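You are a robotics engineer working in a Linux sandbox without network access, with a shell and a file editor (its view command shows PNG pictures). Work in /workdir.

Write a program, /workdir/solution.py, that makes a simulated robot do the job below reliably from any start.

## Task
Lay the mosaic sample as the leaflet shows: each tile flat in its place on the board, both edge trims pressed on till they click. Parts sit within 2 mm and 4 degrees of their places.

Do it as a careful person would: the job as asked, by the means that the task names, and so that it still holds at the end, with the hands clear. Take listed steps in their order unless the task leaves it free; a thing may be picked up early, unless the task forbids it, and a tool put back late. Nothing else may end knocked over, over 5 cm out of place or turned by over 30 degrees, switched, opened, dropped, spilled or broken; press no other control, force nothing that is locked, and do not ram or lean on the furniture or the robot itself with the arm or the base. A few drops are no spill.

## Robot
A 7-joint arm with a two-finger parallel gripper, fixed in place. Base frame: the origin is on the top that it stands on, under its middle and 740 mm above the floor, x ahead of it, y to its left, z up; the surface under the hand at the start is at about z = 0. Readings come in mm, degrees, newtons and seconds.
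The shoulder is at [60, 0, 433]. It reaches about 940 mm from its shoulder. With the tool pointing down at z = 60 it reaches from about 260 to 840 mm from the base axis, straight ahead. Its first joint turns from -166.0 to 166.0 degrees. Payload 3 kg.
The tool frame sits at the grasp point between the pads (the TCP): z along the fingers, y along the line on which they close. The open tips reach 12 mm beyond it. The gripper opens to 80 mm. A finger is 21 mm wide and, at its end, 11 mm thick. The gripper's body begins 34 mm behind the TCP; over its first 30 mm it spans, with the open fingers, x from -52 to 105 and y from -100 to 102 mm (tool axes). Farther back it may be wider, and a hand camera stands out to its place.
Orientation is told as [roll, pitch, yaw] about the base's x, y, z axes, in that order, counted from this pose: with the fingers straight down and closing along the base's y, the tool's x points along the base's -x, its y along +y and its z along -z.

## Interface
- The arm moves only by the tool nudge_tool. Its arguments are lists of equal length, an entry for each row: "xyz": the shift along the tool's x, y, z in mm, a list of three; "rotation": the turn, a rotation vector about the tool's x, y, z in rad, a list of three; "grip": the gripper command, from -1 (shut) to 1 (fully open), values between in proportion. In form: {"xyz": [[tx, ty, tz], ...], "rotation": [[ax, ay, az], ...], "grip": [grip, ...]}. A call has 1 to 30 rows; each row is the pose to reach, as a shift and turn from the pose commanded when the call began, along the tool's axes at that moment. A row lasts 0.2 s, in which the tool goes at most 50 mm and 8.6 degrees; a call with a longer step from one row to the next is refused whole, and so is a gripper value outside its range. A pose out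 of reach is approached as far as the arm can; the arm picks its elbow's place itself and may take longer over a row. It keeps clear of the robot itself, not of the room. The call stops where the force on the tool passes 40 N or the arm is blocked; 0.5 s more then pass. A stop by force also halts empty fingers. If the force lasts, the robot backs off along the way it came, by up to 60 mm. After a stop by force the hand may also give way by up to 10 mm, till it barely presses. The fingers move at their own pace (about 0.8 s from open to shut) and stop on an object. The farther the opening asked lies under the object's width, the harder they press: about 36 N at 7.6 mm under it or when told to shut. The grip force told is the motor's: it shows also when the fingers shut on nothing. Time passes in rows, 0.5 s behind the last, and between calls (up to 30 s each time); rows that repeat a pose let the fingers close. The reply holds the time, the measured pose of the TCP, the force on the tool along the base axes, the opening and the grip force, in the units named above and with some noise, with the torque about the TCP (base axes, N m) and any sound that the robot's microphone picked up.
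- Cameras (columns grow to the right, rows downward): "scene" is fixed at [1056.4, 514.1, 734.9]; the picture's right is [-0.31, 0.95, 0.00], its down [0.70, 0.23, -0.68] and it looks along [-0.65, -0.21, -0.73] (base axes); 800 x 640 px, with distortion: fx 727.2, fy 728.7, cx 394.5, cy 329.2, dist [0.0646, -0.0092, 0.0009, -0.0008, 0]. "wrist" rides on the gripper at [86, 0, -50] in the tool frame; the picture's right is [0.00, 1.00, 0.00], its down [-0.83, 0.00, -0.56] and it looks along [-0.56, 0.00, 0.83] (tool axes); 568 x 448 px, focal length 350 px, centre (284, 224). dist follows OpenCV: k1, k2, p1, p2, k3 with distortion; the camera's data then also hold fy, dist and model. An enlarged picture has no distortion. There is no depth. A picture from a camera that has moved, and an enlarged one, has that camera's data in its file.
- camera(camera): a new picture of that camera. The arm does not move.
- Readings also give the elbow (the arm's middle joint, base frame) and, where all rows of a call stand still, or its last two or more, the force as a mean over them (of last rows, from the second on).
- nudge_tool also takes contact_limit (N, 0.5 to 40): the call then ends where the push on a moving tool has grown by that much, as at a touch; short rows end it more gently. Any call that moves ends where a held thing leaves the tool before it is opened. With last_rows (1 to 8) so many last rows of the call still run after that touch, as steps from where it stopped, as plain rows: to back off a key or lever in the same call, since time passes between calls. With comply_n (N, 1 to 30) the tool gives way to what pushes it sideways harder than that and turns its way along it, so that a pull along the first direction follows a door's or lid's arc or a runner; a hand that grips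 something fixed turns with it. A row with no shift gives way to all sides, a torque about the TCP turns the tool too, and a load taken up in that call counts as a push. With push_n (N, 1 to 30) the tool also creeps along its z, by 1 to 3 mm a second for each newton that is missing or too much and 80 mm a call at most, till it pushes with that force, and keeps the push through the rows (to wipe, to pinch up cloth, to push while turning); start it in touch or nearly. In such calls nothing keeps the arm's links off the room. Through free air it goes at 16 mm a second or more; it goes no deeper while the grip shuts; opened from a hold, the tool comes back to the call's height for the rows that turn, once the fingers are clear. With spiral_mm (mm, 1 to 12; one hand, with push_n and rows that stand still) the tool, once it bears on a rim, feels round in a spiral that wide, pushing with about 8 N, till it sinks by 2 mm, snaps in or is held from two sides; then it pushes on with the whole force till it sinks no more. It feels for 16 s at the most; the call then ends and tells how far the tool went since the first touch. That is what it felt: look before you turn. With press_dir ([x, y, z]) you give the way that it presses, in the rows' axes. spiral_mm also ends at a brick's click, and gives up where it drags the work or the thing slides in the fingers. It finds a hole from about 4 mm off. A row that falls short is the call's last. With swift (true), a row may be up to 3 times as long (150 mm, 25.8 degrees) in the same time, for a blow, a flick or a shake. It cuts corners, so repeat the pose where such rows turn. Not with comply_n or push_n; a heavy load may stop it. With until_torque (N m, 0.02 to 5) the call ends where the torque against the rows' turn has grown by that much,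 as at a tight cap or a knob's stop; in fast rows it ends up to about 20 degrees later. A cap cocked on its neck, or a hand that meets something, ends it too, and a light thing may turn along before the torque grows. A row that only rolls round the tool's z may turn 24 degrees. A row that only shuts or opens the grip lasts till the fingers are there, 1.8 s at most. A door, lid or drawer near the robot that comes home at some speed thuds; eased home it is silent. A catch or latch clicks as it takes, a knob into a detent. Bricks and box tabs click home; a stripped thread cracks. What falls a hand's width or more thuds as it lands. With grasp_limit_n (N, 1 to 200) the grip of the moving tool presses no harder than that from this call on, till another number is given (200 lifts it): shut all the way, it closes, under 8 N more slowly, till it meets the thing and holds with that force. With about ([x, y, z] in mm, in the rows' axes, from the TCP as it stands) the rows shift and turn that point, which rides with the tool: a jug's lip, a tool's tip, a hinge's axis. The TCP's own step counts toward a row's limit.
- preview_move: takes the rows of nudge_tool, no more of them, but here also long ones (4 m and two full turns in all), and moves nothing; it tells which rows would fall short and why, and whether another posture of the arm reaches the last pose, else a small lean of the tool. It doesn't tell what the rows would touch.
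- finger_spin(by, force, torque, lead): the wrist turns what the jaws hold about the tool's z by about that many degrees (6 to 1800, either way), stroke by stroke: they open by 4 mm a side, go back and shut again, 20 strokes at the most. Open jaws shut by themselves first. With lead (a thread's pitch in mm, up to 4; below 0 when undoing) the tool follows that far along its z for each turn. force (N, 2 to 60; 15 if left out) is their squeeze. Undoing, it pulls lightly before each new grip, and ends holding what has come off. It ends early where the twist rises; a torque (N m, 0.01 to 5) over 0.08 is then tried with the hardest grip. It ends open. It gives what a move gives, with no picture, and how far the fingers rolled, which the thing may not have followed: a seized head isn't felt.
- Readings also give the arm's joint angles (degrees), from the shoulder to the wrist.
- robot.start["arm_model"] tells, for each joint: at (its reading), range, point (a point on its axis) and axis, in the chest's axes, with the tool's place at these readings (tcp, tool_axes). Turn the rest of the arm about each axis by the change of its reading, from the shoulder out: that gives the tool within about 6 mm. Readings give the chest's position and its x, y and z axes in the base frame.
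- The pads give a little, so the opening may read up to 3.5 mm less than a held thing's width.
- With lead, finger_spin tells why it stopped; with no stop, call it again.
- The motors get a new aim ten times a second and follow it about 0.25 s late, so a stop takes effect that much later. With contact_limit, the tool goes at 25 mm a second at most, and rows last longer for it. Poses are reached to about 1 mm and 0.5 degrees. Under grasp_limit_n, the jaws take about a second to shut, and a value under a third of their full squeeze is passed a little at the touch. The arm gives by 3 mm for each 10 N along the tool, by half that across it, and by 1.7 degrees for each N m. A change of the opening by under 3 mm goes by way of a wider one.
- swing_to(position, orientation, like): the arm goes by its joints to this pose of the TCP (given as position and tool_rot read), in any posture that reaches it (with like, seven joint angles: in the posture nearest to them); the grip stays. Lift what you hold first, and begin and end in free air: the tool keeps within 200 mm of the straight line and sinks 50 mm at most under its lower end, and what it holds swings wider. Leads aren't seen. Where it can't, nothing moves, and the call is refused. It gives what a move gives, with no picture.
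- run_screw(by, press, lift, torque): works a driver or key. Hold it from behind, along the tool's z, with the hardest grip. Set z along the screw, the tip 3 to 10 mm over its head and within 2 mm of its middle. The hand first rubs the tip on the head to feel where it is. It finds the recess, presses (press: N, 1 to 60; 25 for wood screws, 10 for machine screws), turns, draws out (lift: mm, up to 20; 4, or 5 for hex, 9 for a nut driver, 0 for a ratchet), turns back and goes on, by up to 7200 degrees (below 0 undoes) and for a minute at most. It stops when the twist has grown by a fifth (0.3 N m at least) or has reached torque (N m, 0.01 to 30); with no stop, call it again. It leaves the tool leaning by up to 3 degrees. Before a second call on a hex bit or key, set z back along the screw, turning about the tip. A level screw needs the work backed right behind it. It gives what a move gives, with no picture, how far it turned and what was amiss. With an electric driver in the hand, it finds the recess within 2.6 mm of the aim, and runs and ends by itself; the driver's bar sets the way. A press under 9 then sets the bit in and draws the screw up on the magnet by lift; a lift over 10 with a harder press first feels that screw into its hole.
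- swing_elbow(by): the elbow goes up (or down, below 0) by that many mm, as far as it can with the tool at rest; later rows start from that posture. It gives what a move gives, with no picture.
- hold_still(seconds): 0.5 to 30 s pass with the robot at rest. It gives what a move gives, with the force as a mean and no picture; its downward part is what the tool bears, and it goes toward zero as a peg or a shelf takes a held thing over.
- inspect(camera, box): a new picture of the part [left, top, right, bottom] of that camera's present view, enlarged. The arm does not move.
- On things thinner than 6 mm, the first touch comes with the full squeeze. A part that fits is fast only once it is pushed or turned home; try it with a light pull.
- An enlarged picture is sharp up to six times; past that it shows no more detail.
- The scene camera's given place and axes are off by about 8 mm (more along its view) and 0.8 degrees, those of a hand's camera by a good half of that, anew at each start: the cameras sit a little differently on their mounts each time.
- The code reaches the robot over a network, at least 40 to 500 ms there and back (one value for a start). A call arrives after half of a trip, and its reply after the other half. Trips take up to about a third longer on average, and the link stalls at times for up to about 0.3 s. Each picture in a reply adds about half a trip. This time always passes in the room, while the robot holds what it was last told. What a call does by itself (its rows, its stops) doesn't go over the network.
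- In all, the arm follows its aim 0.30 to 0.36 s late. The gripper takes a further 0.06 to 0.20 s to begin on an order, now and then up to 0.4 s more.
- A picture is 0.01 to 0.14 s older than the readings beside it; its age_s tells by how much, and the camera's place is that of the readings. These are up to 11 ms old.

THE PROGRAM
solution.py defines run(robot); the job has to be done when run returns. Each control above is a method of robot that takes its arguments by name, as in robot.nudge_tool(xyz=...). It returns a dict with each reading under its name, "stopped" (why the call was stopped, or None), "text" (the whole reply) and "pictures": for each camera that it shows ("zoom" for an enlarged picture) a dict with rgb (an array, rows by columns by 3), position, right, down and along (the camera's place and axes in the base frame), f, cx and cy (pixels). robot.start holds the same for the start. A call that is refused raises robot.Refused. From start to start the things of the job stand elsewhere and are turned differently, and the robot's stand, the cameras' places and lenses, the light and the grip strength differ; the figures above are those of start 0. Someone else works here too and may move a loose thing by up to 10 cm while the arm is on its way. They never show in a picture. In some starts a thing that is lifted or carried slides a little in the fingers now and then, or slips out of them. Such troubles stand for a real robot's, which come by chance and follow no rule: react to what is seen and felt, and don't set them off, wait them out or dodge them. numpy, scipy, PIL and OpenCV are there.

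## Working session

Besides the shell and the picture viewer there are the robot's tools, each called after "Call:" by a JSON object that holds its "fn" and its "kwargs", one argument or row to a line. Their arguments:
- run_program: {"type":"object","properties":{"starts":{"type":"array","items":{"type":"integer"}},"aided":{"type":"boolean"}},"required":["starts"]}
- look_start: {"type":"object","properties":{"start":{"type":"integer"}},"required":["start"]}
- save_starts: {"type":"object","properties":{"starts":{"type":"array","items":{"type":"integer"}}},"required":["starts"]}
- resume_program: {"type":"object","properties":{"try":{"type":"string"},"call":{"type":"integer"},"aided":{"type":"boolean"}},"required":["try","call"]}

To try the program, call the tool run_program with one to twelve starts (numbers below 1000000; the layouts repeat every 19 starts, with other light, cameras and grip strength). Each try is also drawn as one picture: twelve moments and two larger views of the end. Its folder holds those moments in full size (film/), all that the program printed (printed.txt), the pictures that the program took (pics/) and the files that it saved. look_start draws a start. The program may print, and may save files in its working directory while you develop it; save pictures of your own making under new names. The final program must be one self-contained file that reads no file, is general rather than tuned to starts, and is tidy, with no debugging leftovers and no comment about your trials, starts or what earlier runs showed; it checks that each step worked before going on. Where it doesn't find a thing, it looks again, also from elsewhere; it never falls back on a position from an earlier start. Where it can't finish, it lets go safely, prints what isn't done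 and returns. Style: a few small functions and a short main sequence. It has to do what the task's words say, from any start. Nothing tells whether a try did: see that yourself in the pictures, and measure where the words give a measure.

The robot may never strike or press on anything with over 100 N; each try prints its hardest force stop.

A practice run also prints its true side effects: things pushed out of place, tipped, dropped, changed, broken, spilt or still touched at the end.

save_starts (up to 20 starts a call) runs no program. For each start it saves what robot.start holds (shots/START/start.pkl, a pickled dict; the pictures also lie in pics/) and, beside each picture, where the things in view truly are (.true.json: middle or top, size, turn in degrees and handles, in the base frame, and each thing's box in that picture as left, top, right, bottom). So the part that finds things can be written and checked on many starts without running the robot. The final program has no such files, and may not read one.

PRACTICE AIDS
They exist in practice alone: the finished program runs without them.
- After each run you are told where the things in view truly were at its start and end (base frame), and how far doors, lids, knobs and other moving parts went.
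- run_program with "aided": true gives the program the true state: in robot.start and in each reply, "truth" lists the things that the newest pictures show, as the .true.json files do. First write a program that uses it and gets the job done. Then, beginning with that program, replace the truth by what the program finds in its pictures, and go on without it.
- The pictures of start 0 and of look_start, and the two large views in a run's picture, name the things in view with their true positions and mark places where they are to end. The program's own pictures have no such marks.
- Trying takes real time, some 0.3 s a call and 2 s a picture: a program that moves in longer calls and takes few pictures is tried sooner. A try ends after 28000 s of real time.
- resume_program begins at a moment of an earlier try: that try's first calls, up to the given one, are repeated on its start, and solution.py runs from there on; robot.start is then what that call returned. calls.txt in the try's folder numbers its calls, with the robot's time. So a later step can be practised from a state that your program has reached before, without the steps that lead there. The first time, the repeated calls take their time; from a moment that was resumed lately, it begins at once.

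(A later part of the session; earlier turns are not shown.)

```bash
cd /workdir/dev; cat src/90_job.py
```

```text
# ---------------------------------------------------------------- picking up and putting down

SQUEEZE = 15         # newtons
RELEASE = 38.8       # the hand's height with the fingertips just above laid tiles
SKIM = 2.5           # the fingertips keep this far above the table
RAKE_SLOPE = 7       # a trim that serves as a rake slopes, so that only its far end is low


@dataclass
class Grasp:
    spot: np.ndarray
    opening: float
    width: float = None          # what the fingers should close to; unknown for a rough pinch


def low_spot(point, yaw, lean):
    """The spot over a point in which the lowest corner of the fingertips is as high as that point."""
    corner = apply(frame(lean=lean), (10.5 * np.sign(lean), 0, -TIP))
    return make_spot(at_height(point, point[2] - corner[2]), yaw, lean)


def fits(bench, part, spot, opening, margin=0.0):
    """Whether the hand has room at a low spot, touching nothing but the given part."""
    further = spot + np.r_[margin * frame(yaw=azimuth(spot))[:3, 0], 0, 0]
    hand, tips = (apply(frame(*spot), points) for points in (HAND, fingers(opening)))
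    return (hand[:, 2].min() > 4.5 and in_reach(spot) and in_reach(further) and bench.room(hand) > 6 + margin
            and min(bench.room(tips), bench.gap(tips, part)) > 0.7 + margin / 3 and bench.gap(hand, part) > 5)


def grasps(bench, part, pose, margin=0.0, hold=None):
    """The square grips on a part that lies flat at a pose, best first. A trim is held so that one end shows."""
    aside, depth, lean = hold or ((-14, 5.0, 0) if part.size == TRIM else (0, 6.5, 0))
    found = []
    for quarter, spare in itertools.product((0, 2) if part.size == TRIM else range(4), (14, 8)):
        turned, width = pose @ frame(yaw=90 * quarter) @ frame(aside, 0, -depth), part.size[1 - quarter % 2]
        spot = low_spot(turned[:3, 3], unframe(turned)[3], lean)
        if fits(bench, part, spot, width + spare, margin):
            gap = bench.gap(apply(frame(*spot), fingers(width + spare)), part)
            cost = abs(spot[3] - bench.arm.spot[3]) / 180 + (width > part.size[1]) + 30 / bench.hand_room(spot)
            found.append((cost + (14 - spare) / 3 + 10 / (gap + 3), Grasp(spot, width + spare, width)))
    return [grasp for _, grasp in sorted(found, key=lambda option: option[0])]


def cross_sections(part):
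    """Lines across a part that the fingers cannot slide off, as (awkwardness, middle, yaw, width)."""
    face = lattice((-part.size[0] / 2, -part.size[1] / 2, 0), (part.size[0] / 2, part.size[1] / 2, 0), 1)
    for turn in np.add.outer(range(0, 360, 90), range(-20, 21, 5)).ravel():
        x, y, _ = apply(frame(yaw=-turn), face).T
        reach = x.max() - 5
        for aside in np.linspace(-reach, reach, 2 * int(min(reach / 3, 8)) + 1):
            core, pad, near = (y[abs(x - aside) < half] for half in (4, 9, 14))
            slope = max(pad.max() - core.max(), core.min() - pad.min()) / 5
            if slope < 0.45 and np.ptp(near) < (30 if part.size == TRIM else 72):
                section = part.pose @ frame(yaw=turn) @ frame(aside, (near.max() + near.min()) / 2)
                top = section[2, 3] - abs(section[2, 1]) * np.ptp(near) / 2
                yield (abs(wrap(turn, 90)) / 12 + 3 * abs(aside) / reach,
                       at_height(section[:3, 3], top), unframe(section)[3], np.ptp(near))


def pinches(bench, part):
    """Rough grips, good enough to move a part: off its middle, askew or leaning. The plainest come first."""
    options = itertools.product((0, 12, -12, 20, -20, -25, 28, 34), cross_sections(part))
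    depths = (7.5,) if part.lies_flat(part.pose) else (7.5, 6, 4.5, 3)
    for lean, (_, top, yaw, width) in sorted(options, key=lambda option: abs(option[0]) / 10 + option[1][0]):
        for depth, spare in itertools.product(depths, (14, 8)):
            spot = low_spot(at_height(top, max(top[2] - depth, SKIM)), yaw, lean)
            if fits(bench, part, spot, width + spare):
                yield Grasp(spot, width + spare)
                break


def is_handy(bench, part, pose):
    """Whether a part at that pose would lie well on the table, where it is easy to grip."""
    return (bench.over_table(part.body(pose)) and radius(pose[:3, 3]) > NEAR + 15
            and bench.room(part.body(pose)) > 20 and bool(grasps(bench, part, pose, 15)))


def pushes(bench, part):
    """Paths along which the shut fingers shove a part over the table, to where it can be gripped."""
    clearance = min(3, bench.gap(part.body(), part) - 1)
    for distance, quarter in itertools.product((30, 45, 60, 80, 110, 140, 180), range(4)):
        facing = part.pose @ frame(yaw=90 * quarter)
        way = np.linspace(0, distance, 12)[:, None] * facing[:3, 0]
        swept = np.concatenate([part.body() + shift for shift in way[1:]])
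        if (grasps(bench, part, frame(*way[-1]) @ part.pose, 5) and bench.over_table(swept)
                and bench.gap(swept, part) > clearance and bench.room(swept) > 8):
            turns = (0, 180, 14, -14, 166, 194, 90, -90)
            for aside, lean, turn in itertools.product((0, 7, -7), (0, 10, -10, 20, -20), turns):
                behind = at_height(apply(facing, (-part.size[quarter % 2] / 2 - 15, aside, 0)), SKIM)
                path = [low_spot(behind + shift, unframe(facing)[3] + turn, leaning)
                        for shift, leaning in zip(way, np.linspace(lean, 0, len(way)))]
                if all(fits(bench, part, spot, 0) for spot in path):
                    yield path


def tippings(bench, part):
    """Paths along which the shut fingers tip over a tile that stands on its edge."""
    top = at_height(part.body().mean(0), part.body()[:, 2].max() - 6)
    for side, turn in itertools.product((-1, 1), (0, 180, 90, -90)):
        yaw = np.degrees(np.arctan2(*side * part.pose[1::-1, 2]))
        path = [low_spot(top + step * frame(yaw=yaw)[:3, 0], yaw + turn, 0) for step in range(-24, 4, 3)]
        if all(fits(bench, part, spot, 0) for spot in path):
            yield path


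def shove(bench, part, paths):
    """Push a part along the first of some paths that the arm can follow. False if there is none."""
    arm = bench.arm
    arm.opening = 0
    for path in itertools.islice(paths, 10):
        if bench.go(at_height(path[0], path[0][2] + 20), *path):
            arm.grip(0)
            if not arm.lower(path[0][2], 4):
                arm.follow(path, contact_limit=8)
                part.pose = frame(*(arm.spot - path[0])[:2]) @ part.pose
            arm.rise(CARRY)
            return True
    return False


def measure_hold(bench):
    """See how far along the fingers the gripped part sits. False if it does not sit squarely."""
    part = bench.held
    view = bench.look(box=None if part.size == TRIM else [142, 224, 426, 448])
    view.clear[2:-2, 2:-2] = 1
    view.camera = bench.mount @ bench.camera_error["wrist"]
    spread = np.r_[abs(bench.in_hand[0, :3]) * 9, 0, 0, 0]
    pose, score = search_pose([(view, edge_field(view, 2.0))], part.size, bench.in_hand, spread, 120)
    shift = pose[0, 3] - bench.in_hand[0, 3]
    bench.in_hand[0, 3] += shift if part.size == TRIM or abs(shift) > 1.5 else shift / 2
    measure_hold.dbg = shift, score
    return score > 0.3


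def pick(bench, part, grasp):
    """Grip the part below the hand and lift it. True if it sits squarely in the fingers."""
    arm, rough, square = bench.arm, grasp.width is None, False
    arm.grip(grasp.opening)
    if not arm.lower(grasp.spot[2], 4) or not part.lies_flat(part.pose):
        if not rough:
            arm.settle(grasp.spot, (0.6, 0.8, 0.4))
        arm.grip(0, grasp_limit_n=SQUEEZE * (2 if rough and part.size == TRIM else 1))
        if arm.width > 11:
            bench.held, bench.in_hand = part, inverse(arm.hand) @ part.pose
        if arm.width > 11 and not rough and abs(arm.width + 0.8 - grasp.width) < 2:
            x, _, z, yaw, _, _ = unframe(bench.in_hand)
            bench.in_hand = frame(x, 0, z, 90 * round(yaw / 90))
            square = measure_hold(bench)
    if bench.held is None:
        arm.grip(grasp.opening)
        part.misses += (grasp.spot,)
        part.dropped = not part.lies_flat(part.pose) or len(part.misses) % 3 == 0
        if len(part.misses) % 3 == 0:
            bench.forget(part)
    arm.rise(max(CARRY, grasp.spot[2] + 35))
    return still_held(bench) and square


def still_held(bench):
    """False if the hand is empty. A part that has slipped out is expected somewhere below it."""
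    if bench.held is not None and bench.arm.reply["stopped"]:
        bench.arm.grip(0)
    if bench.held is not None and bench.arm.width < 8:
        x, y, _, yaw, _, _ = unframe(bench.arm.hand @ bench.in_hand)
        bench.held.pose, bench.held.dropped = frame(x, y, bench.held.size[2], yaw), True
        bench.held = None
    return bench.held is not None


def let_go(bench, pose, spare):
    bench.arm.grip(bench.arm.width + spare)
    bench.held.pose, bench.held = pose, None


def free_patches(bench):
    """Spots and poses for laying the held part on the table, near by and well within reach."""
    part, start, taken = bench.held, bench.arm.spot, []
    roll, points = roll_of(start), start[:3] + lattice((-400, -400, 0), (400, 400, 0), 20)
    options = itertools.product(points, (0, 40 * np.sign(45 - roll)), (25, 12))

    def cost(option):
        point, turn, clearance = option
        stretch = max(abs(radius(point) - 520) - 180, 0)
        return np.linalg.norm(point - start[:3]) + 2 * stretch + abs(turn) / 2 - 8 * clearance

    for point, turn, clearance in sorted(options, key=cost):
        spot = low_spot(at_height(point, SKIM), azimuth(point) + roll + turn, start[4])
        x, y, _, yaw, _, _ = unframe(frame(*spot) @ bench.in_hand)
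        pose = frame(x, y, part.size[2], yaw)
        if (np.linalg.norm(point - start[:3]) > 30 and all(np.linalg.norm(point - old) > 50 for old in taken)
                and bench.gap(part.body(pose), part) > clearance and is_handy(bench, part, pose)
                and fits(bench, part, spot, bench.arm.width + 20)):
            taken.append(point)
            yield spot, pose


def set_down(bench):
    """Lay the held part on a free patch of the table."""
    arm = bench.arm
    for spot, pose in itertools.islice(free_patches(bench), 12):
        arrived = bench.go(at_height(spot, CARRY), spot)
        if arrived:
            arm.lower(spot[2], 4)
        if still_held(bench) and arrived:
            let_go(bench, pose, 14)
        if bench.held is None:
            arm.rise(CARRY)
            return
    raise Trouble(f"there is no room to put the {bench.held} down")


def approach(bench, part, options):
    """Bring the hand over the first of some grips that the arm can reach and that has not failed; return that."""
    untried = (grasp for grasp in options if all(abs(grasp.spot - old).max() > 11 for old in part.misses))
    for grasp in itertools.islice(untried, 40):
        bench.arm.opening = min(grasp.opening, 80)
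        if bench.go(at_height(grasp.spot, grasp.spot[2] + 24), grasp.spot):
            return grasp
    return None


def locate(bench, part):
    """Make sure of how a part lies, from close by. False if it has to be looked for again."""
    for _ in range(2):
        if part.dropped or not survey(bench, [part]):
            find_dropped(bench, part)
    if part.pose is None:
        raise Trouble(f"the {part} is nowhere to be seen")
    return not part.lies_flat(part.pose) or sight(bench, part)


def hardship(pose):
    """How far a part lies too close to the stand's plate, or too far out, to be gripped with ease."""
    low, high = STAND[0]
    return max(90 - box_distance(pose[:2, 3], low[:2], high[:2]), radius(pose[:2, 3]) - 770, 0)


def strokes(bench, part):
    """Paths along which the far end of the held trim sweeps a part towards easy reach, with its pose after that."""
    ends = (bench.in_hand @ frame(yaw=yaw) @ frame(TRIM[0] / 2, 0, -TRIM[2]) for yaw in (0, 180))
    tip, options = max(ends, key=lambda end: end[0, 3]), []
    for yaw, side, length, turn in itertools.product(range(0, 360, 5), (1, -1), (50, 90, 130), (0, 20, 40)):
        facing, step = frame(*part.pose[:2, 3], 0, yaw), frame(0, side * length / 8, 0, side * turn / 8)
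        sweep = np.array([facing @ np.linalg.matrix_power(step, count) for count in range(9)])
        poses = sweep[:-1] @ inverse(facing) @ part.pose
        if hardship(poses[-1]) < hardship(part.pose) - 10:
            beside = -side * (apply(inverse(facing), part.body())[:, 1].max() + 14)
            hands = sweep @ frame(18, beside, SKIM, 0, RAKE_SLOPE) @ inverse(tip)
            risky = not bench.over_table((hands @ bench.in_hand)[:, :3, 3])
            options.append((hardship(poses[-1]) + length / 10 + 20 * risky, hands, poses))
    for _, hands, poses in sorted(options, key=lambda option: option[0]):
        path = [make_spot(hand[:3, 3], *unframe(hand)[3:5]) for hand in hands]
        if np.ptp(path, axis=0)[3] < 90 and all(fits(bench, part, spot, bench.arm.width, 4) for spot in path):
            swept = np.concatenate([*map(bench.held.body, hands @ bench.in_hand), *map(part.body, poses[2:])])
            if (bench.gap(swept, part) > 3 and bench.room(swept) > 4
                    and bench.gap(part.body(poses[-1]), part) > 18 and bench.over_table(part.body(poses[-1], 5))):
                yield path, poses[-1]


def take_rake(bench, part):
    """Take a loose trim by its end, leaning back from it if the part lies far out. False if there is none."""
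    leans = (-20, -12, 0) if radius(part.pose[:3, 3]) > 600 else (0,)
    for trim in bench.parts[::-1]:
        if trim.size == TRIM and trim is not part and not trim.laid and bench.held is None and locate(bench, trim):
            options = (grasp for lean in leans for grasp in grasps(bench, trim, trim.pose, 0, (-75, 7.5, lean)))
            grasp = approach(bench, trim, options)
            if grasp is not None:
                pick(bench, trim, Grasp(grasp.spot, grasp.opening))
    return still_held(bench)


def rake(bench, part):
    """Sweep a part out from under the stand's plate, or in from beyond the fingers' reach."""
    arm = bench.arm
    for path, pose in itertools.islice(strokes(bench, part), 10):
        way_in = [at_height(spot, CARRY) for spot in path[::-1]]
        entry = way_in[0] - np.r_[30 * frame(yaw=path[-1][3])[:3, 0], 0, RAKE_SLOPE]
        arrived = bench.go(entry, *way_in, *path)
        if not still_held(bench):
            return
        if arrived:
            if arm.move(way_in[0]) and arm.follow(way_in, contact_limit=8):
                arm.lower(path[0][2], 4)
                part.pose = pose if arm.follow(path, contact_limit=8) else part.pose
                arm.rise(CARRY)
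            arm.move(entry, 15, contact_limit=8)
            return


def swap_trims(bench, part):
    """The trims are alike, so one that lies better may take the turn of the other. False if there is none."""
    for twin in bench.parts:
        if (twin.size == part.size == TRIM and twin is not part and not twin.laid and not twin.dropped
                and twin.pose is not None and twin.lies_flat(twin.pose) and grasps(bench, twin, twin.pose)):
            part.pose, twin.pose = twin.pose, part.pose
            return True
    return False


def free_up(bench, part):
    """No grip suits a part: push or rake it to a better place or, if it does not lie flat, look at it anew."""
    if not part.lies_flat(part.pose):
        part.dropped = True
        if part.on_edge:
            shove(bench, part, tippings(bench, part))
    elif not shove(bench, part, pushes(bench, part)) and hardship(part.pose) > 10 and take_rake(bench, part):
        rake(bench, part)


def fetch(bench, part):
    """One try at getting a part into the hand. True if it sits there squarely."""
    if not locate(bench, part):
        return False
    if np.linalg.norm((bench.board @ part.place - part.pose)[:3, 3]) < 3 and press_home(bench, part):
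        return False
    flat = part.lies_flat(part.pose)
    grasp = approach(bench, part, grasps(bench, part, part.pose)) if flat else None
    if grasp is None and flat and part.size == TRIM:
        if swap_trims(bench, part) or shove(bench, part, pushes(bench, part)):
            return False
    if grasp is None and not part.on_edge:
        grasp = approach(bench, part, pinches(bench, part))
    if grasp is None:
        free_up(bench, part)
    return grasp is not None and pick(bench, part, grasp)


# ---------------------------------------------------------------- laying

def laying_spots(bench, part, in_hand):
    """The hand's spots that bring a part over its place, those that face the board's middle first."""
    options = []
    for turn in range(0, 360, symmetry(part.size)):
        hand = bench.board @ part.place @ frame(yaw=turn) @ inverse(in_hand)
        spot = make_spot(at_height(hand[:3, 3], CARRY), unframe(hand)[3])
        if in_reach(spot) and bench.hand_room(at_height(spot, RELEASE)) > 7:
            options.append((abs(spot[3] - bench.arm.spot[3]) / 4 + apply(inverse(hand), bench.middle)[0], spot))
    return [spot for _, spot in sorted(options, key=lambda option: option[0])]


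def board_in_place(bench):
    """Check the board from where the hand is; if it has moved, find it anew and return False."""
    view = bench.look()
    looks = [(bench.hide_laid(copy.deepcopy(view)), board_edges), (view, bench.laid_edges)]
    pose, errors, share = fit_level(looks, bench.board, (4, 2, 1.2), signed=True)
    moved = abs(unframe(inverse(bench.board) @ pose)[[0, 1, 3]])
    board_in_place.dbg = moved, errors, share
    if share > 0.6 and (moved < 1 + 2 * errors).all():
        return True
    if not measure_board(bench, 0.1):
        bench.board = None
        find_fixtures(bench)
        if not measure_board(bench, 0.1):
            raise Trouble("the board cannot be made out clearly")
    keep_record(bench)
    return False


def feel_height(arm, point, force):
    """Press the shut fingertips down on a point; returns how far above it they meet something."""
    spot = np.r_[point[:2], point[2] + TIP, arm.spot[3:]]
    arm.move(at_height(spot, arm.spot[2]))
    arm.lower(spot[2] - 4 - 0.3 * force, force, 1.5)
    height = arm.hand[2, 3] - spot[2]
    arm.rise(spot[2] + max(height, 0) + 8)
    return height


def rub_in(arm, point):
    """Circle lightly on a tile that rides on a rib, so that it slides into its pocket."""
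    spot = np.r_[point[:2], point[2] + TIP - 1.3, arm.spot[3:]]
    circles = [spot + np.r_[min(1 + turn / 360, 3) * frame(yaw=turn)[:3, 0], 0, 0] for turn in range(0, 1080, 30)]
    arm.follow(line(arm.spot, spot, 3) + circles + [spot])
    arm.rise(spot[2] + 8)


def press_home(bench, part):
    """Press on a part at its place, a trim till it clicks, and feel whether it lies at its proper height."""
    arm, pose = bench.arm, bench.board @ part.place
    arm.opening = 0
    arm.rise(CARRY - 6)
    if not go_to_one(bench, [make_spot(at_height(pose[:3, 3], CARRY - 6), yaw) for yaw in yaws_near(arm.spot[3], 90)]):
        return False
    arm.grip(0)
    if part.size == TRIM:
        heights = [feel_height(arm, apply(pose, (x, 0, 0)), 20) for x in (0, -STUD_X, STUD_X)]
        part.laid = max(heights[1:]) < 0.9 and min(heights) > -0.5
    else:
        heights = [feel_height(arm, pose[:3, 3], 4)]
        while 0.8 <= heights[-1] < 6 and len(heights) < 3:
            rub_in(arm, pose[:3, 3] + (0, 0, heights[-1]))
            heights.append(feel_height(arm, pose[:3, 3], 4))
        part.laid = abs(heights[-1]) < 0.8
    press_home.dbg = heights
    part.pose, part.dropped = pose, not part.laid
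    arm.rise(CARRY)
    return part.laid


def carry(bench, part):
    """Bring the held part over its place; returns the hand's spot there, or None."""
    for _ in range(3):
        for spot in laying_spots(bench, part, bench.in_hand):
            arrived = bench.go(spot, at_height(spot, RELEASE))
            if not still_held(bench):
                return None
            if arrived:
                if board_in_place(bench):
                    return spot
                break
        if not still_held(bench):
            return None
    return None


def thread_on(arm, spot):
    """Lower a trim till its holes take the studs, shifting it a little while it only stands on them."""
    for shift in ((0, 0), (1.5, 0), (-1.5, 0), (0, 1), (0, -1), (3, 0), (-3, 0), (0, 0)):
        arm.settle(at_height(spot, RELEASE + 4) + np.r_[frame(*spot)[:3, :2] @ shift, 0, 0], (0.4, 0.35, 0.5))
        arm.lower(RELEASE - 2.5, 8, 1)
        thread_on.dbg = shift, arm.hand[2, 3]
        if arm.hand[2, 3] < RELEASE + 0.2 or arm.width < 8:
            break
    arm.rise(RELEASE)


def place(bench, part):
    """Lower the held part to its place, let it drop in and press it home."""
    arm, spot = bench.arm, carry(bench, part)
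    if spot is None:
        return
    arm.settle(spot, (1.5, 1.5, 1.5), 0.25 if part.size == TRIM else 0.5)
    if arm.lower(RELEASE + (4 if part.size == TRIM else 1), 4) and arm.spot[2] > RELEASE + 5:
        arm.rise(CARRY)
        return
    if part.size == TRIM:
        thread_on(arm, spot)
    else:
        arm.settle(at_height(spot, max(RELEASE, arm.spot[2] - 1)), (0.35, 0.35, 0.4))
    let_go(bench, bench.board @ part.place, 7)
    arm.rise(CARRY - 6)
    press_home(bench, part)


def lay(bench, part):
    """Lay one part, starting over whenever a step has not worked."""
    for _ in range(14):
        if fetch(bench, part):
            place(bench, part)
        if still_held(bench):
            set_down(bench)
        if part.laid:
            keep_record(bench)
            return
    raise Trouble(f"the {part} could not be laid")


def check_work(bench):
    """Feel over the finished mosaic once more; a part that does not lie home no longer counts as laid."""
    board_in_place(bench)
    for part in bench.parts:
        press_home(bench, part)


def stand_clear(bench):
    """Put down whatever is still in the hand, and take the hand up."""
    if still_held(bench):
        bench.arm.lower(SKIM + TIP, 4)
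        let_go(bench, None, 14)
    bench.arm.rise(CARRY + 20)
    if bench.record is not None:
        bench.go(bench.record[0])


def lay_mosaic(bench):
    get_ready(bench)
    for _ in range(3):
        for part in bench.parts:
            if not part.laid:
                lay(bench, part)
        check_work(bench)
        if all(part.laid for part in bench.parts):
            return


def run(robot):
    bench = Bench(robot)
    for step in (lay_mosaic, stand_clear):
        try:
            step(bench)
        except (Trouble, robot.Refused) as trouble:
            print("Stopped:", trouble)
    left = [str(part) for part in bench.parts if not part.laid]
    print("Not laid: " + ", ".join(left) if left else "All tiles and both trims are laid.")
```

```bash
cd /workdir/dev; cat src/70_arm.py src/80_bench.py
```

```text
# ---------------------------------------------------------------- the arm
# A spot is an array (x, y, z, yaw, lean) of the hand; its yaw counts on past half a turn.

TOOL_AXES = np.diag([-1.0, 1.0, -1.0, 1.0])
SHOULDER = np.array([60.0, 0.0, 433.0])
TIP = 12.0                   # the fingertips reach this far beyond the grasp point
CARRY = 58.0                 # the hand's height on its way over the table
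ROLL_RANGE = (-105, 200)     # the hand's yaw, counted from the arm's direction
NEAR = 300.0                 # within this radius the arm needs its wrist swung to the far side of the hand
COLUMN = 108.0               # the radius of the column that bears the stand's plate
STAND = [((-190, -130, 70), (150, 215, 100)), ((-110, -95, 100), (135, 95, 520)), ((-190, 125, 100), (-105, 215, 900))]
HAND = np.r_[lattice((-33, -103, 34), (33, 103, 110), 16), lattice((-106, -26, 36), (-33, 26, 100), 16),
             lattice((33, -50, 62), (56, 50, 110), 16), lattice((-60, -60, 110), (60, 60, 290), 40)]


class Trouble(Exception):
    """The job cannot go on."""


def azimuth(point):
    return np.degrees(np.arctan2(point[1] - SHOULDER[1], point[0] - SHOULDER[0]))


def radius(point):
    return np.hypot(point[0] - SHOULDER[0], point[1] - SHOULDER[1])


def roll_of(spot):
    return spot[3] - azimuth(spot)


def make_spot(point, yaw, lean=0.0):
    """The spot at a point, with the yaw that suits the range of the wrist."""
    middle = azimuth(point) + np.mean(ROLL_RANGE)
    return np.array([*point[:3], middle + wrap(yaw - middle), lean])


def at_height(spot, z):
    return np.r_[spot[:2], z, spot[3:]]


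def gate(spot, heading):
    """The spot itself or, near the stand, an upright one further out, where the arm is free to rise and turn."""
    while radius(spot) < 360:
        spot = np.r_[spot[:3] + 10 * frame(yaw=heading)[:3, 0], spot[3], 0]
    return spot


def in_reach(spot, swung=None, near=NEAR):
    """Whether the arm reaches a spot: with its wrist swung round or not, by default as the spot requires."""
    if radius(spot) < NEAR if swung is None else swung:
        return 110 < radius(spot) < 420 and spot[2] < 140
    back = frame(*spot)[:3, 2]
    outward = frame(yaw=azimuth(spot))[:3, 0]
    outward -= back * (outward @ back)
    wrist = spot[:3] + 207 * back - 88 * outward / np.linalg.norm(outward)
    return (np.linalg.norm(wrist - SHOULDER) < 709 and radius(spot) >= near + 25 * (spot[2] > 140)
            and ROLL_RANGE[0] <= roll_of(spot) <= ROLL_RANGE[1])


def fingers(opening):
    """Points of both fingers with a little room round them, in the hand's frame."""
    x, y, z = lattice((-12, 0, -TIP), (12, 14, 24), 4).T
    finger = np.c_[x, opening / 2 - 1 + y * (1 + (z + TIP) / 40), z]
    return np.r_[finger, finger * (1, -1, 1)]


def line(start, end, step):
    count = int(max(np.linalg.norm(end[:3] - start[:3]) / step, np.linalg.norm(end[3:] - start[3:]) / 7.5)) + 1
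    return list(np.linspace(start, end, count + 1)[1:])


def arc(start, end, step):
    """Spots from one to another, swinging round the arm's first joint."""
    first, last = (np.r_[np.radians(azimuth(spot)), radius(spot), spot[2:]] for spot in (start, end))
    path = np.linspace(first, last, int(1.15 * len(line(start, end, step))) + 2)[1:]
    return [np.r_[SHOULDER[0] + r * np.cos(a), SHOULDER[1] + r * np.sin(a), rest] for a, r, *rest in path]


class Arm:
    def __init__(self, robot):
        self.robot, self.reply, self.opening = robot, robot.start, 80.0
        self.resync()

    @property
    def hand(self):
        """The hand's frame as last measured."""
        roll, lean, yaw = self.reply["tool_rot"]
        return frame(*self.reply["position"], yaw, lean, roll)

    @property
    def width(self):
        return self.reply["gripper_width"]

    @property
    def side(self):
        """The side to which the wrist is swung round, or 0 for its plain posture."""
        return int(self.reply["joint angles"][4] / 95)

    def resync(self):
        self.aim = self.hand
        self.spot = make_spot(self.aim[:3, 3], *unframe(self.aim)[3:5])

    def rows(self, path):
        steps = [TOOL_AXES @ inverse(self.aim) @ frame(*spot) @ TOOL_AXES for spot in path]
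        turns = Rotation.from_matrix([step[:3, :3] for step in steps]).as_rotvec()
        for spot, turn in zip(path, turns):
            if abs(spot[3] - self.spot[3]) > 90 and turn[2] * (spot[3] - self.spot[3]) > 0:
                turn *= 1 - 2 * np.pi / np.linalg.norm(turn)
        return {"xyz": [step[:3, 3].tolist() for step in steps], "rotation": turns.tolist(),
                "grip": [self.opening / 40 - 1] * len(path)}

    def level(self):
        """Take out the sideways tilt in which a stop may leave the hand."""
        if abs(unframe(self.aim)[5]) > 3:
            path = line(np.r_[self.spot, unframe(self.aim)[5]], np.r_[self.spot, 0], 30)
            self.reply, self.aim = self.robot.nudge_tool(**self.rows(path)), frame(*self.spot)

    def can_follow(self, path):
        thinned = path[::-(len(path) // 30 + 1)][::-1]
        return not self.robot.preview_move(**self.rows(thinned)).get("would fall short")

    def follow(self, path, **options):
        """Go through the spots; False if something stopped the hand."""
        self.level()
        for first in range(0, len(path), 22):
            piece = path[first:first + 22]
            self.reply = self.robot.nudge_tool(**self.rows(piece), **options)
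            self.spot, self.aim = piece[-1], frame(*piece[-1])
            if self.reply["stopped"] or np.linalg.norm(self.hand[:3, 3] - self.spot[:3]) > 8:
                self.resync()
                return False
        return True

    @property
    def twisted(self):
        """Whether the elbow or the wrist has wandered sideways, which costs reach and may bring it to the wall."""
        joints = self.reply["joint angles"]
        return abs(joints[2]) > 20 or abs(joints[4] - 150 * self.side) > (25 if self.side else 45)

    def swing(self, spot, side):
        """Go by the joints to an upright spot, with the elbow up and the wrist plain or swung to one side."""
        heading = azimuth(spot)
        like = [heading + 10 * side, 26, 0, 152, 150 * side, 2, 10 * side - roll_of(spot) - 150 * side]
        try:
            self.reply = self.robot.swing_to(position=spot[:3].tolist(), orientation=[0, 0, wrap(spot[3])], like=like)
        except self.robot.Refused:
            return False
        self.resync()
        return not self.reply["stopped"]

    def untwist(self):
        self.reply = self.robot.swing_elbow(by=200)
        self.resync()
        self.swing(self.spot, 0)

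    def move(self, spot, step=30, **options):
        return self.follow(line(self.spot, spot, step) + [spot], **options)

    def rise(self, z):
        return self.move(at_height(self.spot, max(z, self.spot[2])), 15)

    def lower(self, z, force, step=3):
        """Go down to a height; True if the hand met something first."""
        return not self.follow(line(self.spot, at_height(self.spot, z), step), contact_limit=force)

    def grip(self, opening, **options):
        self.opening = min(opening, 80)
        self.follow([self.spot] * 3, **options)

    def settle(self, spot, within, turn=180.0):
        """Ease to a spot again and again, till the readings lie within the given error of it."""
        self.move(spot, 3)
        for attempt in range(40):
            error = unframe(inverse(frame(*spot)) @ self.hand)
            slack = 1 + attempt / 40
            askew = abs(error[3]) > turn * slack
            if (abs(error[:3]) < np.multiply(within, slack)).all() and not askew:
                return True
            self.aim = self.aim @ frame(*0.15 * error)
            self.follow([spot + (0, 0, 0.5, (-1) ** attempt * 2 * askew, 0)] * (1 + 2 * askew) + [spot])
        return False


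# ---------------------------------------------------------------- what the robot knows of the bench

@dataclass(eq=False)
class Part:
    colour: str
    size: tuple
    place: np.ndarray            # its frame when laid, in the board's frame
    pose: np.ndarray = None      # where it lies, if known
    laid: bool = False
    dropped: bool = False        # it may lie anyhow, and its pose is only a guess
    misses: tuple = ()           # the spots of the grips that failed on it

    def __str__(self):
        return f"{self.colour} {NAMES[self.size]}"

    def body(self, pose=None, margin=0.0):
        return apply(self.pose if pose is None else pose, lattice(*bounds(self.size, margin), 8))

    @property
    def on_edge(self):
        return abs(self.pose[2, 2]) < 0.5

    def lies_flat(self, pose):
        return abs(self.body(pose)[:, 2].max() - self.size[2]) < 3


class Bench:
    """The board, the leaflet and the parts, kept up to date from the cameras."""

    def __init__(self, robot):
        self.robot, self.arm = robot, Arm(robot)
        self.parts = [Part(colour, size, frame(x, y, BOARD_TOP + size[2], yaw))
                      for colour, size, (x, y, yaw) in STEPS]
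        self.board = self.leaflet = None
        self.held = self.in_hand = None
        self.camera_error = {"wrist": np.eye(4), "scene": np.eye(4)}
        self.mount = inverse(self.arm.hand) @ camera_frame(robot.start["pictures"]["wrist"])
        self.table = None            # points known to lie over the table
        self.record = None           # a spot, and the view of the board from there after the last step
        self.searched = []           # places where a close look did not find the part expected
        self.surveys = 0

    # ---- room

    @property
    def middle(self):
        return apply(self.board, BOARD_MIDDLE)

    def board_points(self, margin=0.0):
        return apply(self.board, BOARD_MIDDLE + lattice(*bounds(BOARD_SIZE, margin), 40))

    def leaflet_points(self):
        face = on_sheet(lattice((-SHEET_WIDTH / 2 - 6, -8), (SHEET_WIDTH / 2 + 6, SHEET_LENGTH + 6), 40))
        return apply(self.leaflet, np.r_[face, lattice((-215, 0, 0), (215, LEAFLET_DEPTH + 5, 0), 40)])

    def over_table(self, points):
        """Whether points surely lie over the table, a rectangle that runs about along the leaflet."""
        turns = np.radians(unframe(self.leaflet)[3] + np.add.outer((0, 90, 180, 270), range(-12, 13, 6)).ravel())
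        outwards = [np.cos(turns), np.sin(turns)]
        return ((np.asarray(points)[:, :2] @ outwards).max(0) <= (self.table[:, :2] @ outwards).max(0)).all()

    def room(self, points):
        """How far some points stay from the leaflet, the wall behind it and the robot's stand."""
        gaps = [box_distance(points, *box).min() + 8 for box in STAND] + [np.hypot(*points.T[:2]).min() - COLUMN]
        if self.leaflet is not None:
            x, y, z = apply(inverse(self.leaflet), points).T
            sine, cosine = np.sin(np.radians(SHEET_LEAN)), np.cos(np.radians(SHEET_LEAN))
            outside = [z * sine - y * cosine, abs(x) - SHEET_WIDTH / 2, z - SHEET_LENGTH * cosine - 3]
            gaps += [np.max(outside, 0).min() - 4, LEAFLET_DEPTH + 30 - y.max()]
        return min(gaps)

    def hand_room(self, spot):
        ends = fingers(self.arm.opening)[::7] if self.held is None else self.held.body(self.in_hand)
        return self.room(apply(frame(*spot), np.r_[HAND, ends]))

    def load_height(self, spot):
        """The height of the held part's lowest point."""
        return np.inf if self.held is None else self.held.body(frame(*spot) @ self.in_hand)[:, 2].min()

    def things(self, but):
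        """The frames and sizes of the board and of all parts that lie about, but one."""
        things = [(part.pose, part.size) for part in self.parts
                  if part.pose is not None and part not in (but, self.held)]
        things.append((self.board @ frame(*BOARD_MIDDLE), BOARD_SIZE))
        things.append((self.board @ frame(z=BOARD_TOP + GRID_SIZE[2]), GRID_SIZE))
        return things + [(self.board @ frame(x, y, BOARD_TOP + STUD_SIZE[2]), STUD_SIZE)
                         for x in (-STUD_X, STUD_X) for y in (-STUD_Y, STUD_Y)]

    def gap(self, points, but):
        """How far some points stay from those things."""
        return min(box_distance(apply(inverse(pose), points), *bounds(size)).min() for pose, size in self.things(but))

    # ---- moving about

    def ways(self, start, goal):
        """Lists of stops between two spots, low and direct ones first: a tile that falls far may break."""
        spare = 0 if self.held is None else max(self.load_height(start) - 42, 0)
        lowest = max(start[2] - spare, goal[2], CARRY)
        for z in [lowest] + [z for z in (130, 220, 330) if z > lowest]:
            if z < 140:
                yield [at_height(start, z), at_height(goal, z)]
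            for towards in ([] if self.board is None else [self.middle]) + [None]:
                first, last = (gate(at_height(spot, max(spot[2], CARRY)),
                                    azimuth(spot if towards is None else towards - spot[:3] + SHOULDER))
                               for spot in (start, goal))
                for turning in [None, first, last] if towards is None else [None, first, last, towards]:
                    turn = [] if turning is None else [np.r_[turning[:2], z, spot[3], 0] for spot in (start, goal)]
                    yield [at_height(start, first[2]), first, at_height(first, z), *turn,
                           at_height(last, z), last, at_height(goal, last[2])]

    def routes(self, goal):
        """Free paths to a spot. Those that carry a part past the table's edge come last."""
        start, known, risky = self.arm.spot, [], []
        room = min(15, self.hand_room(start) - 1, self.hand_room(goal) - 1)
        height = min(34, self.load_height(start) - 1, self.load_height(goal) - 1)
        near = min(NEAR, radius(start) - 25) - 10
        shapes = (arc, line) if max(start[2], goal[2]) > 280 else (line, arc)
        for stops, shape in itertools.product(self.ways(start, goal), shapes):
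            legs = [(a, b) for a, b in itertools.pairwise([start, *stops, goal]) if abs(b - a).max() > 0.5]
            path = np.array([spot for leg in legs for spot in shape(*leg, 38)] + [goal])
            if any(old.shape == path.shape and abs(old - path).max() < 20 for old in known):
                continue
            known.append(path)
            if all(in_reach(spot, bool(self.arm.side), near) and self.hand_room(spot) > room
                   and self.load_height(spot) > height for spot in path if abs(spot - start)[:2].max() > 1):
                if self.held is None or self.over_table(path):
                    yield list(path)
                else:
                    risky.append(list(path))
        yield from risky

    def travel(self, goal, *onward):
        """Move to a spot, provided that the arm can get there and then on to the further spots."""
        for path in itertools.islice(self.routes(goal), 5):
            if self.arm.can_follow(path + list(onward)):
                return self.arm.follow(path + [goal])
        return False

    def swing_wrist(self, side, spot):
        """Swing the hand round the upright forearm, which keeps it level, at a roomy place near a spot."""
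        arm, places, z = self.arm, [], max(90, 60 - self.load_height(np.zeros(5)))
        for turn, roll in itertools.product(range(-120, 121, 10), (roll_of(spot), -90 * (side or arm.side))):
            heading, plain = azimuth(spot) + turn, np.clip(roll, ROLL_RANGE[0] + 10, ROLL_RANGE[1] - 10)
            stops = ((220, 0, roll), (400, 0, plain), (320, 70 * (side or arm.side), plain))
            inner, outer, bulge = (np.r_[apply(frame(*SHOULDER[:2], z, heading), (x, y, 0)), heading + yaw, 0]
                                   for x, y, yaw in stops)
            room = min(50, *map(self.hand_room, (inner, outer, bulge))) - 30 * (roll != roll_of(spot))
            safe = self.held is not None and self.over_table([outer])
            places.append((room - abs(turn) / 5 + 10 * safe, inner, outer))
        _, inner, outer = max(places, key=lambda option: option[0])
        first, last = (inner if swung else outer for swung in (arm.side, side))
        if self.travel(first):
            arm.swing(first, arm.side)
            return side == arm.side or arm.swing(last, side)
        arm.rise(CARRY)
        arm.move(gate(arm.spot, azimuth(outer[:3] - arm.spot[:3] + SHOULDER)), contact_limit=10)
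        arm.rise(130)
        upright = make_spot(arm.spot, azimuth(arm.spot) + np.clip(roll_of(arm.spot), *ROLL_RANGE))
        return upright[2] > 100 and arm.swing(upright, 0) and side == 0

    def go(self, goal, *onward):
        """Travel to a spot in the posture that suits it. A swung wrist is kept only for short ways."""
        arm, side = self.arm, -1 if roll_of(goal) > 45 + 10 * self.arm.side else 1
        near = min(map(radius, (goal, *onward))) < NEAR
        short = (abs(goal - arm.spot)[:4] < (250, 250, 250, 50)).all()
        if (arm.side == side and short and (near or self.held is not None)
                and all(in_reach(spot, True) for spot in (goal, *onward))):
            arrived = self.travel(goal, *onward)
            if arrived or not arm.twisted:
                return arrived
        if arm.side and not self.swing_wrist(0, arm.spot):
            return False
        if near:
            return self.swing_wrist(side, goal) and self.travel(goal, *onward)
        arrived = self.travel(goal, *onward)
        if not arrived and arm.twisted and self.board is not None:
            arrived = self.swing_wrist(0, arm.spot) and self.travel(goal, *onward)
        if arrived and arm.twisted and goal[2] > 160 and self.hand_room(goal) > 70:
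            arm.untwist()
        return arrived

    # ---- looking

    def look(self, camera="wrist", box=None):
        """A new view, with the robot itself and what it holds masked out."""
        height, width = self.robot.start["pictures"][camera]["rgb"].shape[:2]
        picture = self.robot.inspect(camera=camera, box=box or [0, 0, width, height])["pictures"]["zoom"]
        view = View(picture, camera_frame(picture) @ self.camera_error[camera])
        hand, half = self.arm.hand, self.arm.width / 2
        finger = np.r_[lattice((-13, half - 2, -15), (13, half + 15, -15)),
                       lattice((-15, half - 2, 36), (15, half + 36, 36))]
        for side in (1, -1):
            view.hide(apply(hand, finger * (1, side, 1)))
        for box in STAND:
            view.hide(lattice(*box, 50))
        view.hide(np.array([apply(frame(yaw=yaw), (COLUMN, 0, z)) for yaw in range(0, 360, 15) for z in (0, 70)]))
        if self.held is not None:
            view.hide(self.held.body(hand @ self.in_hand, 4))
        if camera == "scene":
            joints = [SHOULDER, self.arm.reply["elbow"], apply(hand, (0, 0, 230))]
            for link in itertools.pairwise(joints):
                view.hide(np.concatenate([lattice(np.subtract(end, 80), np.add(end, 80)) for end in link]))
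            view.hide(apply(hand, HAND))
        return view

    def hide_laid(self, view):
        for part in self.parts:
            if part.laid:
                view.hide(part.body(margin=2))
        return view

    def board_pattern(self):
        """The board's pattern, less what the laid parts cover and with the laid tiles' own tints."""
        points, expected, anchors = BOARD_PATTERN
        for part in self.parts:
            if part.laid:
                free = box_distance(apply(inverse(part.place), points), *bounds(part.size)) > 4
                points, expected = points[free], expected[free]
            if part.laid and part.size != TRIM:
                face = apply(part.place, lattice(*bounds((*part.size[:2], 0)), 14) * 0.6)
                points, expected = np.r_[points, face], np.r_[expected, [tint_of(part.colour)] * len(face)]
        return points, expected, anchors

    def laid_edges(self, eye):
        """The edges of the laid tiles that stand out against the joints, in the board's frame."""
        return [apply(part.place, edge) for part in self.parts if part.laid and part.colour not in ("black", "gold")
                for edge in part_edges(part.size, apply(inverse(part.place), eye))]

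    def note_parts(self, view, middle, span):
        """Bring the loose parts' poses up to date from a view; returns the sighting of each one seen."""
        view.hide(self.leaflet_points())
        view.hide(self.board_points(3))
        self.hide_laid(view)
        sightings = find_tiles(view, middle, span) + find_trims(view, middle, span)
        parts = [part for part in self.parts if not part.laid and part is not self.held]
        costs = []
        for part in parts:
            hidden = part.pose is not None and sample(view.clear, view.project(part.body())).mean() < 0.8
            costs.append([self.misfit(part, seen) for seen in sightings] + [4.5 if hidden else 6.5] * len(parts))
        matched = {parts[row]: sightings[column] for row, column in zip(*linear_sum_assignment(costs))
                   if column < len(sightings)}
        for part, seen in matched.items():
            part.pose = seen.pose if seen.whole or part.dropped else part.pose
        view.sightings = sightings
        return matched

    def forget(self, part):
        """A part is not where it seemed to be; distrust that place from now on."""
        self.searched.append(part.pose[:2, 3])
        part.pose = None

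    def misfit(self, part, seen):
        """How badly a sighting suits a part. At its last place glare is forgiven; elsewhere it must be plain."""
        if seen.size != part.size:
            return 100.0
        colour = 1 if part.size == TRIM else np.linalg.norm((seen.colour - COLOURS[part.colour]) / (0.22, 0.07, 0.35))
        moved = 100 if part.pose is None else np.linalg.norm(part.pose[:2, 3] - seen.pose[:2, 3])
        if moved < 25 and seen.score > 0.65:
            return (colour if part.dropped else min(colour, 1.8)) + moved / 50
        plain = seen.whole or part.dropped and self.gap(seen.pose[None, :3, 3], part) > 4
        if moved < 180 and seen.score > (0.65 if part.dropped else 0.78) and plain:
            doubt = sum(np.linalg.norm(point - seen.pose[:2, 3]) < 25 for point in self.searched)
            return colour + 2 + 5 * (1 - seen.score) + 2 * doubt + (not seen.whole) / 2
        return 100.0
```

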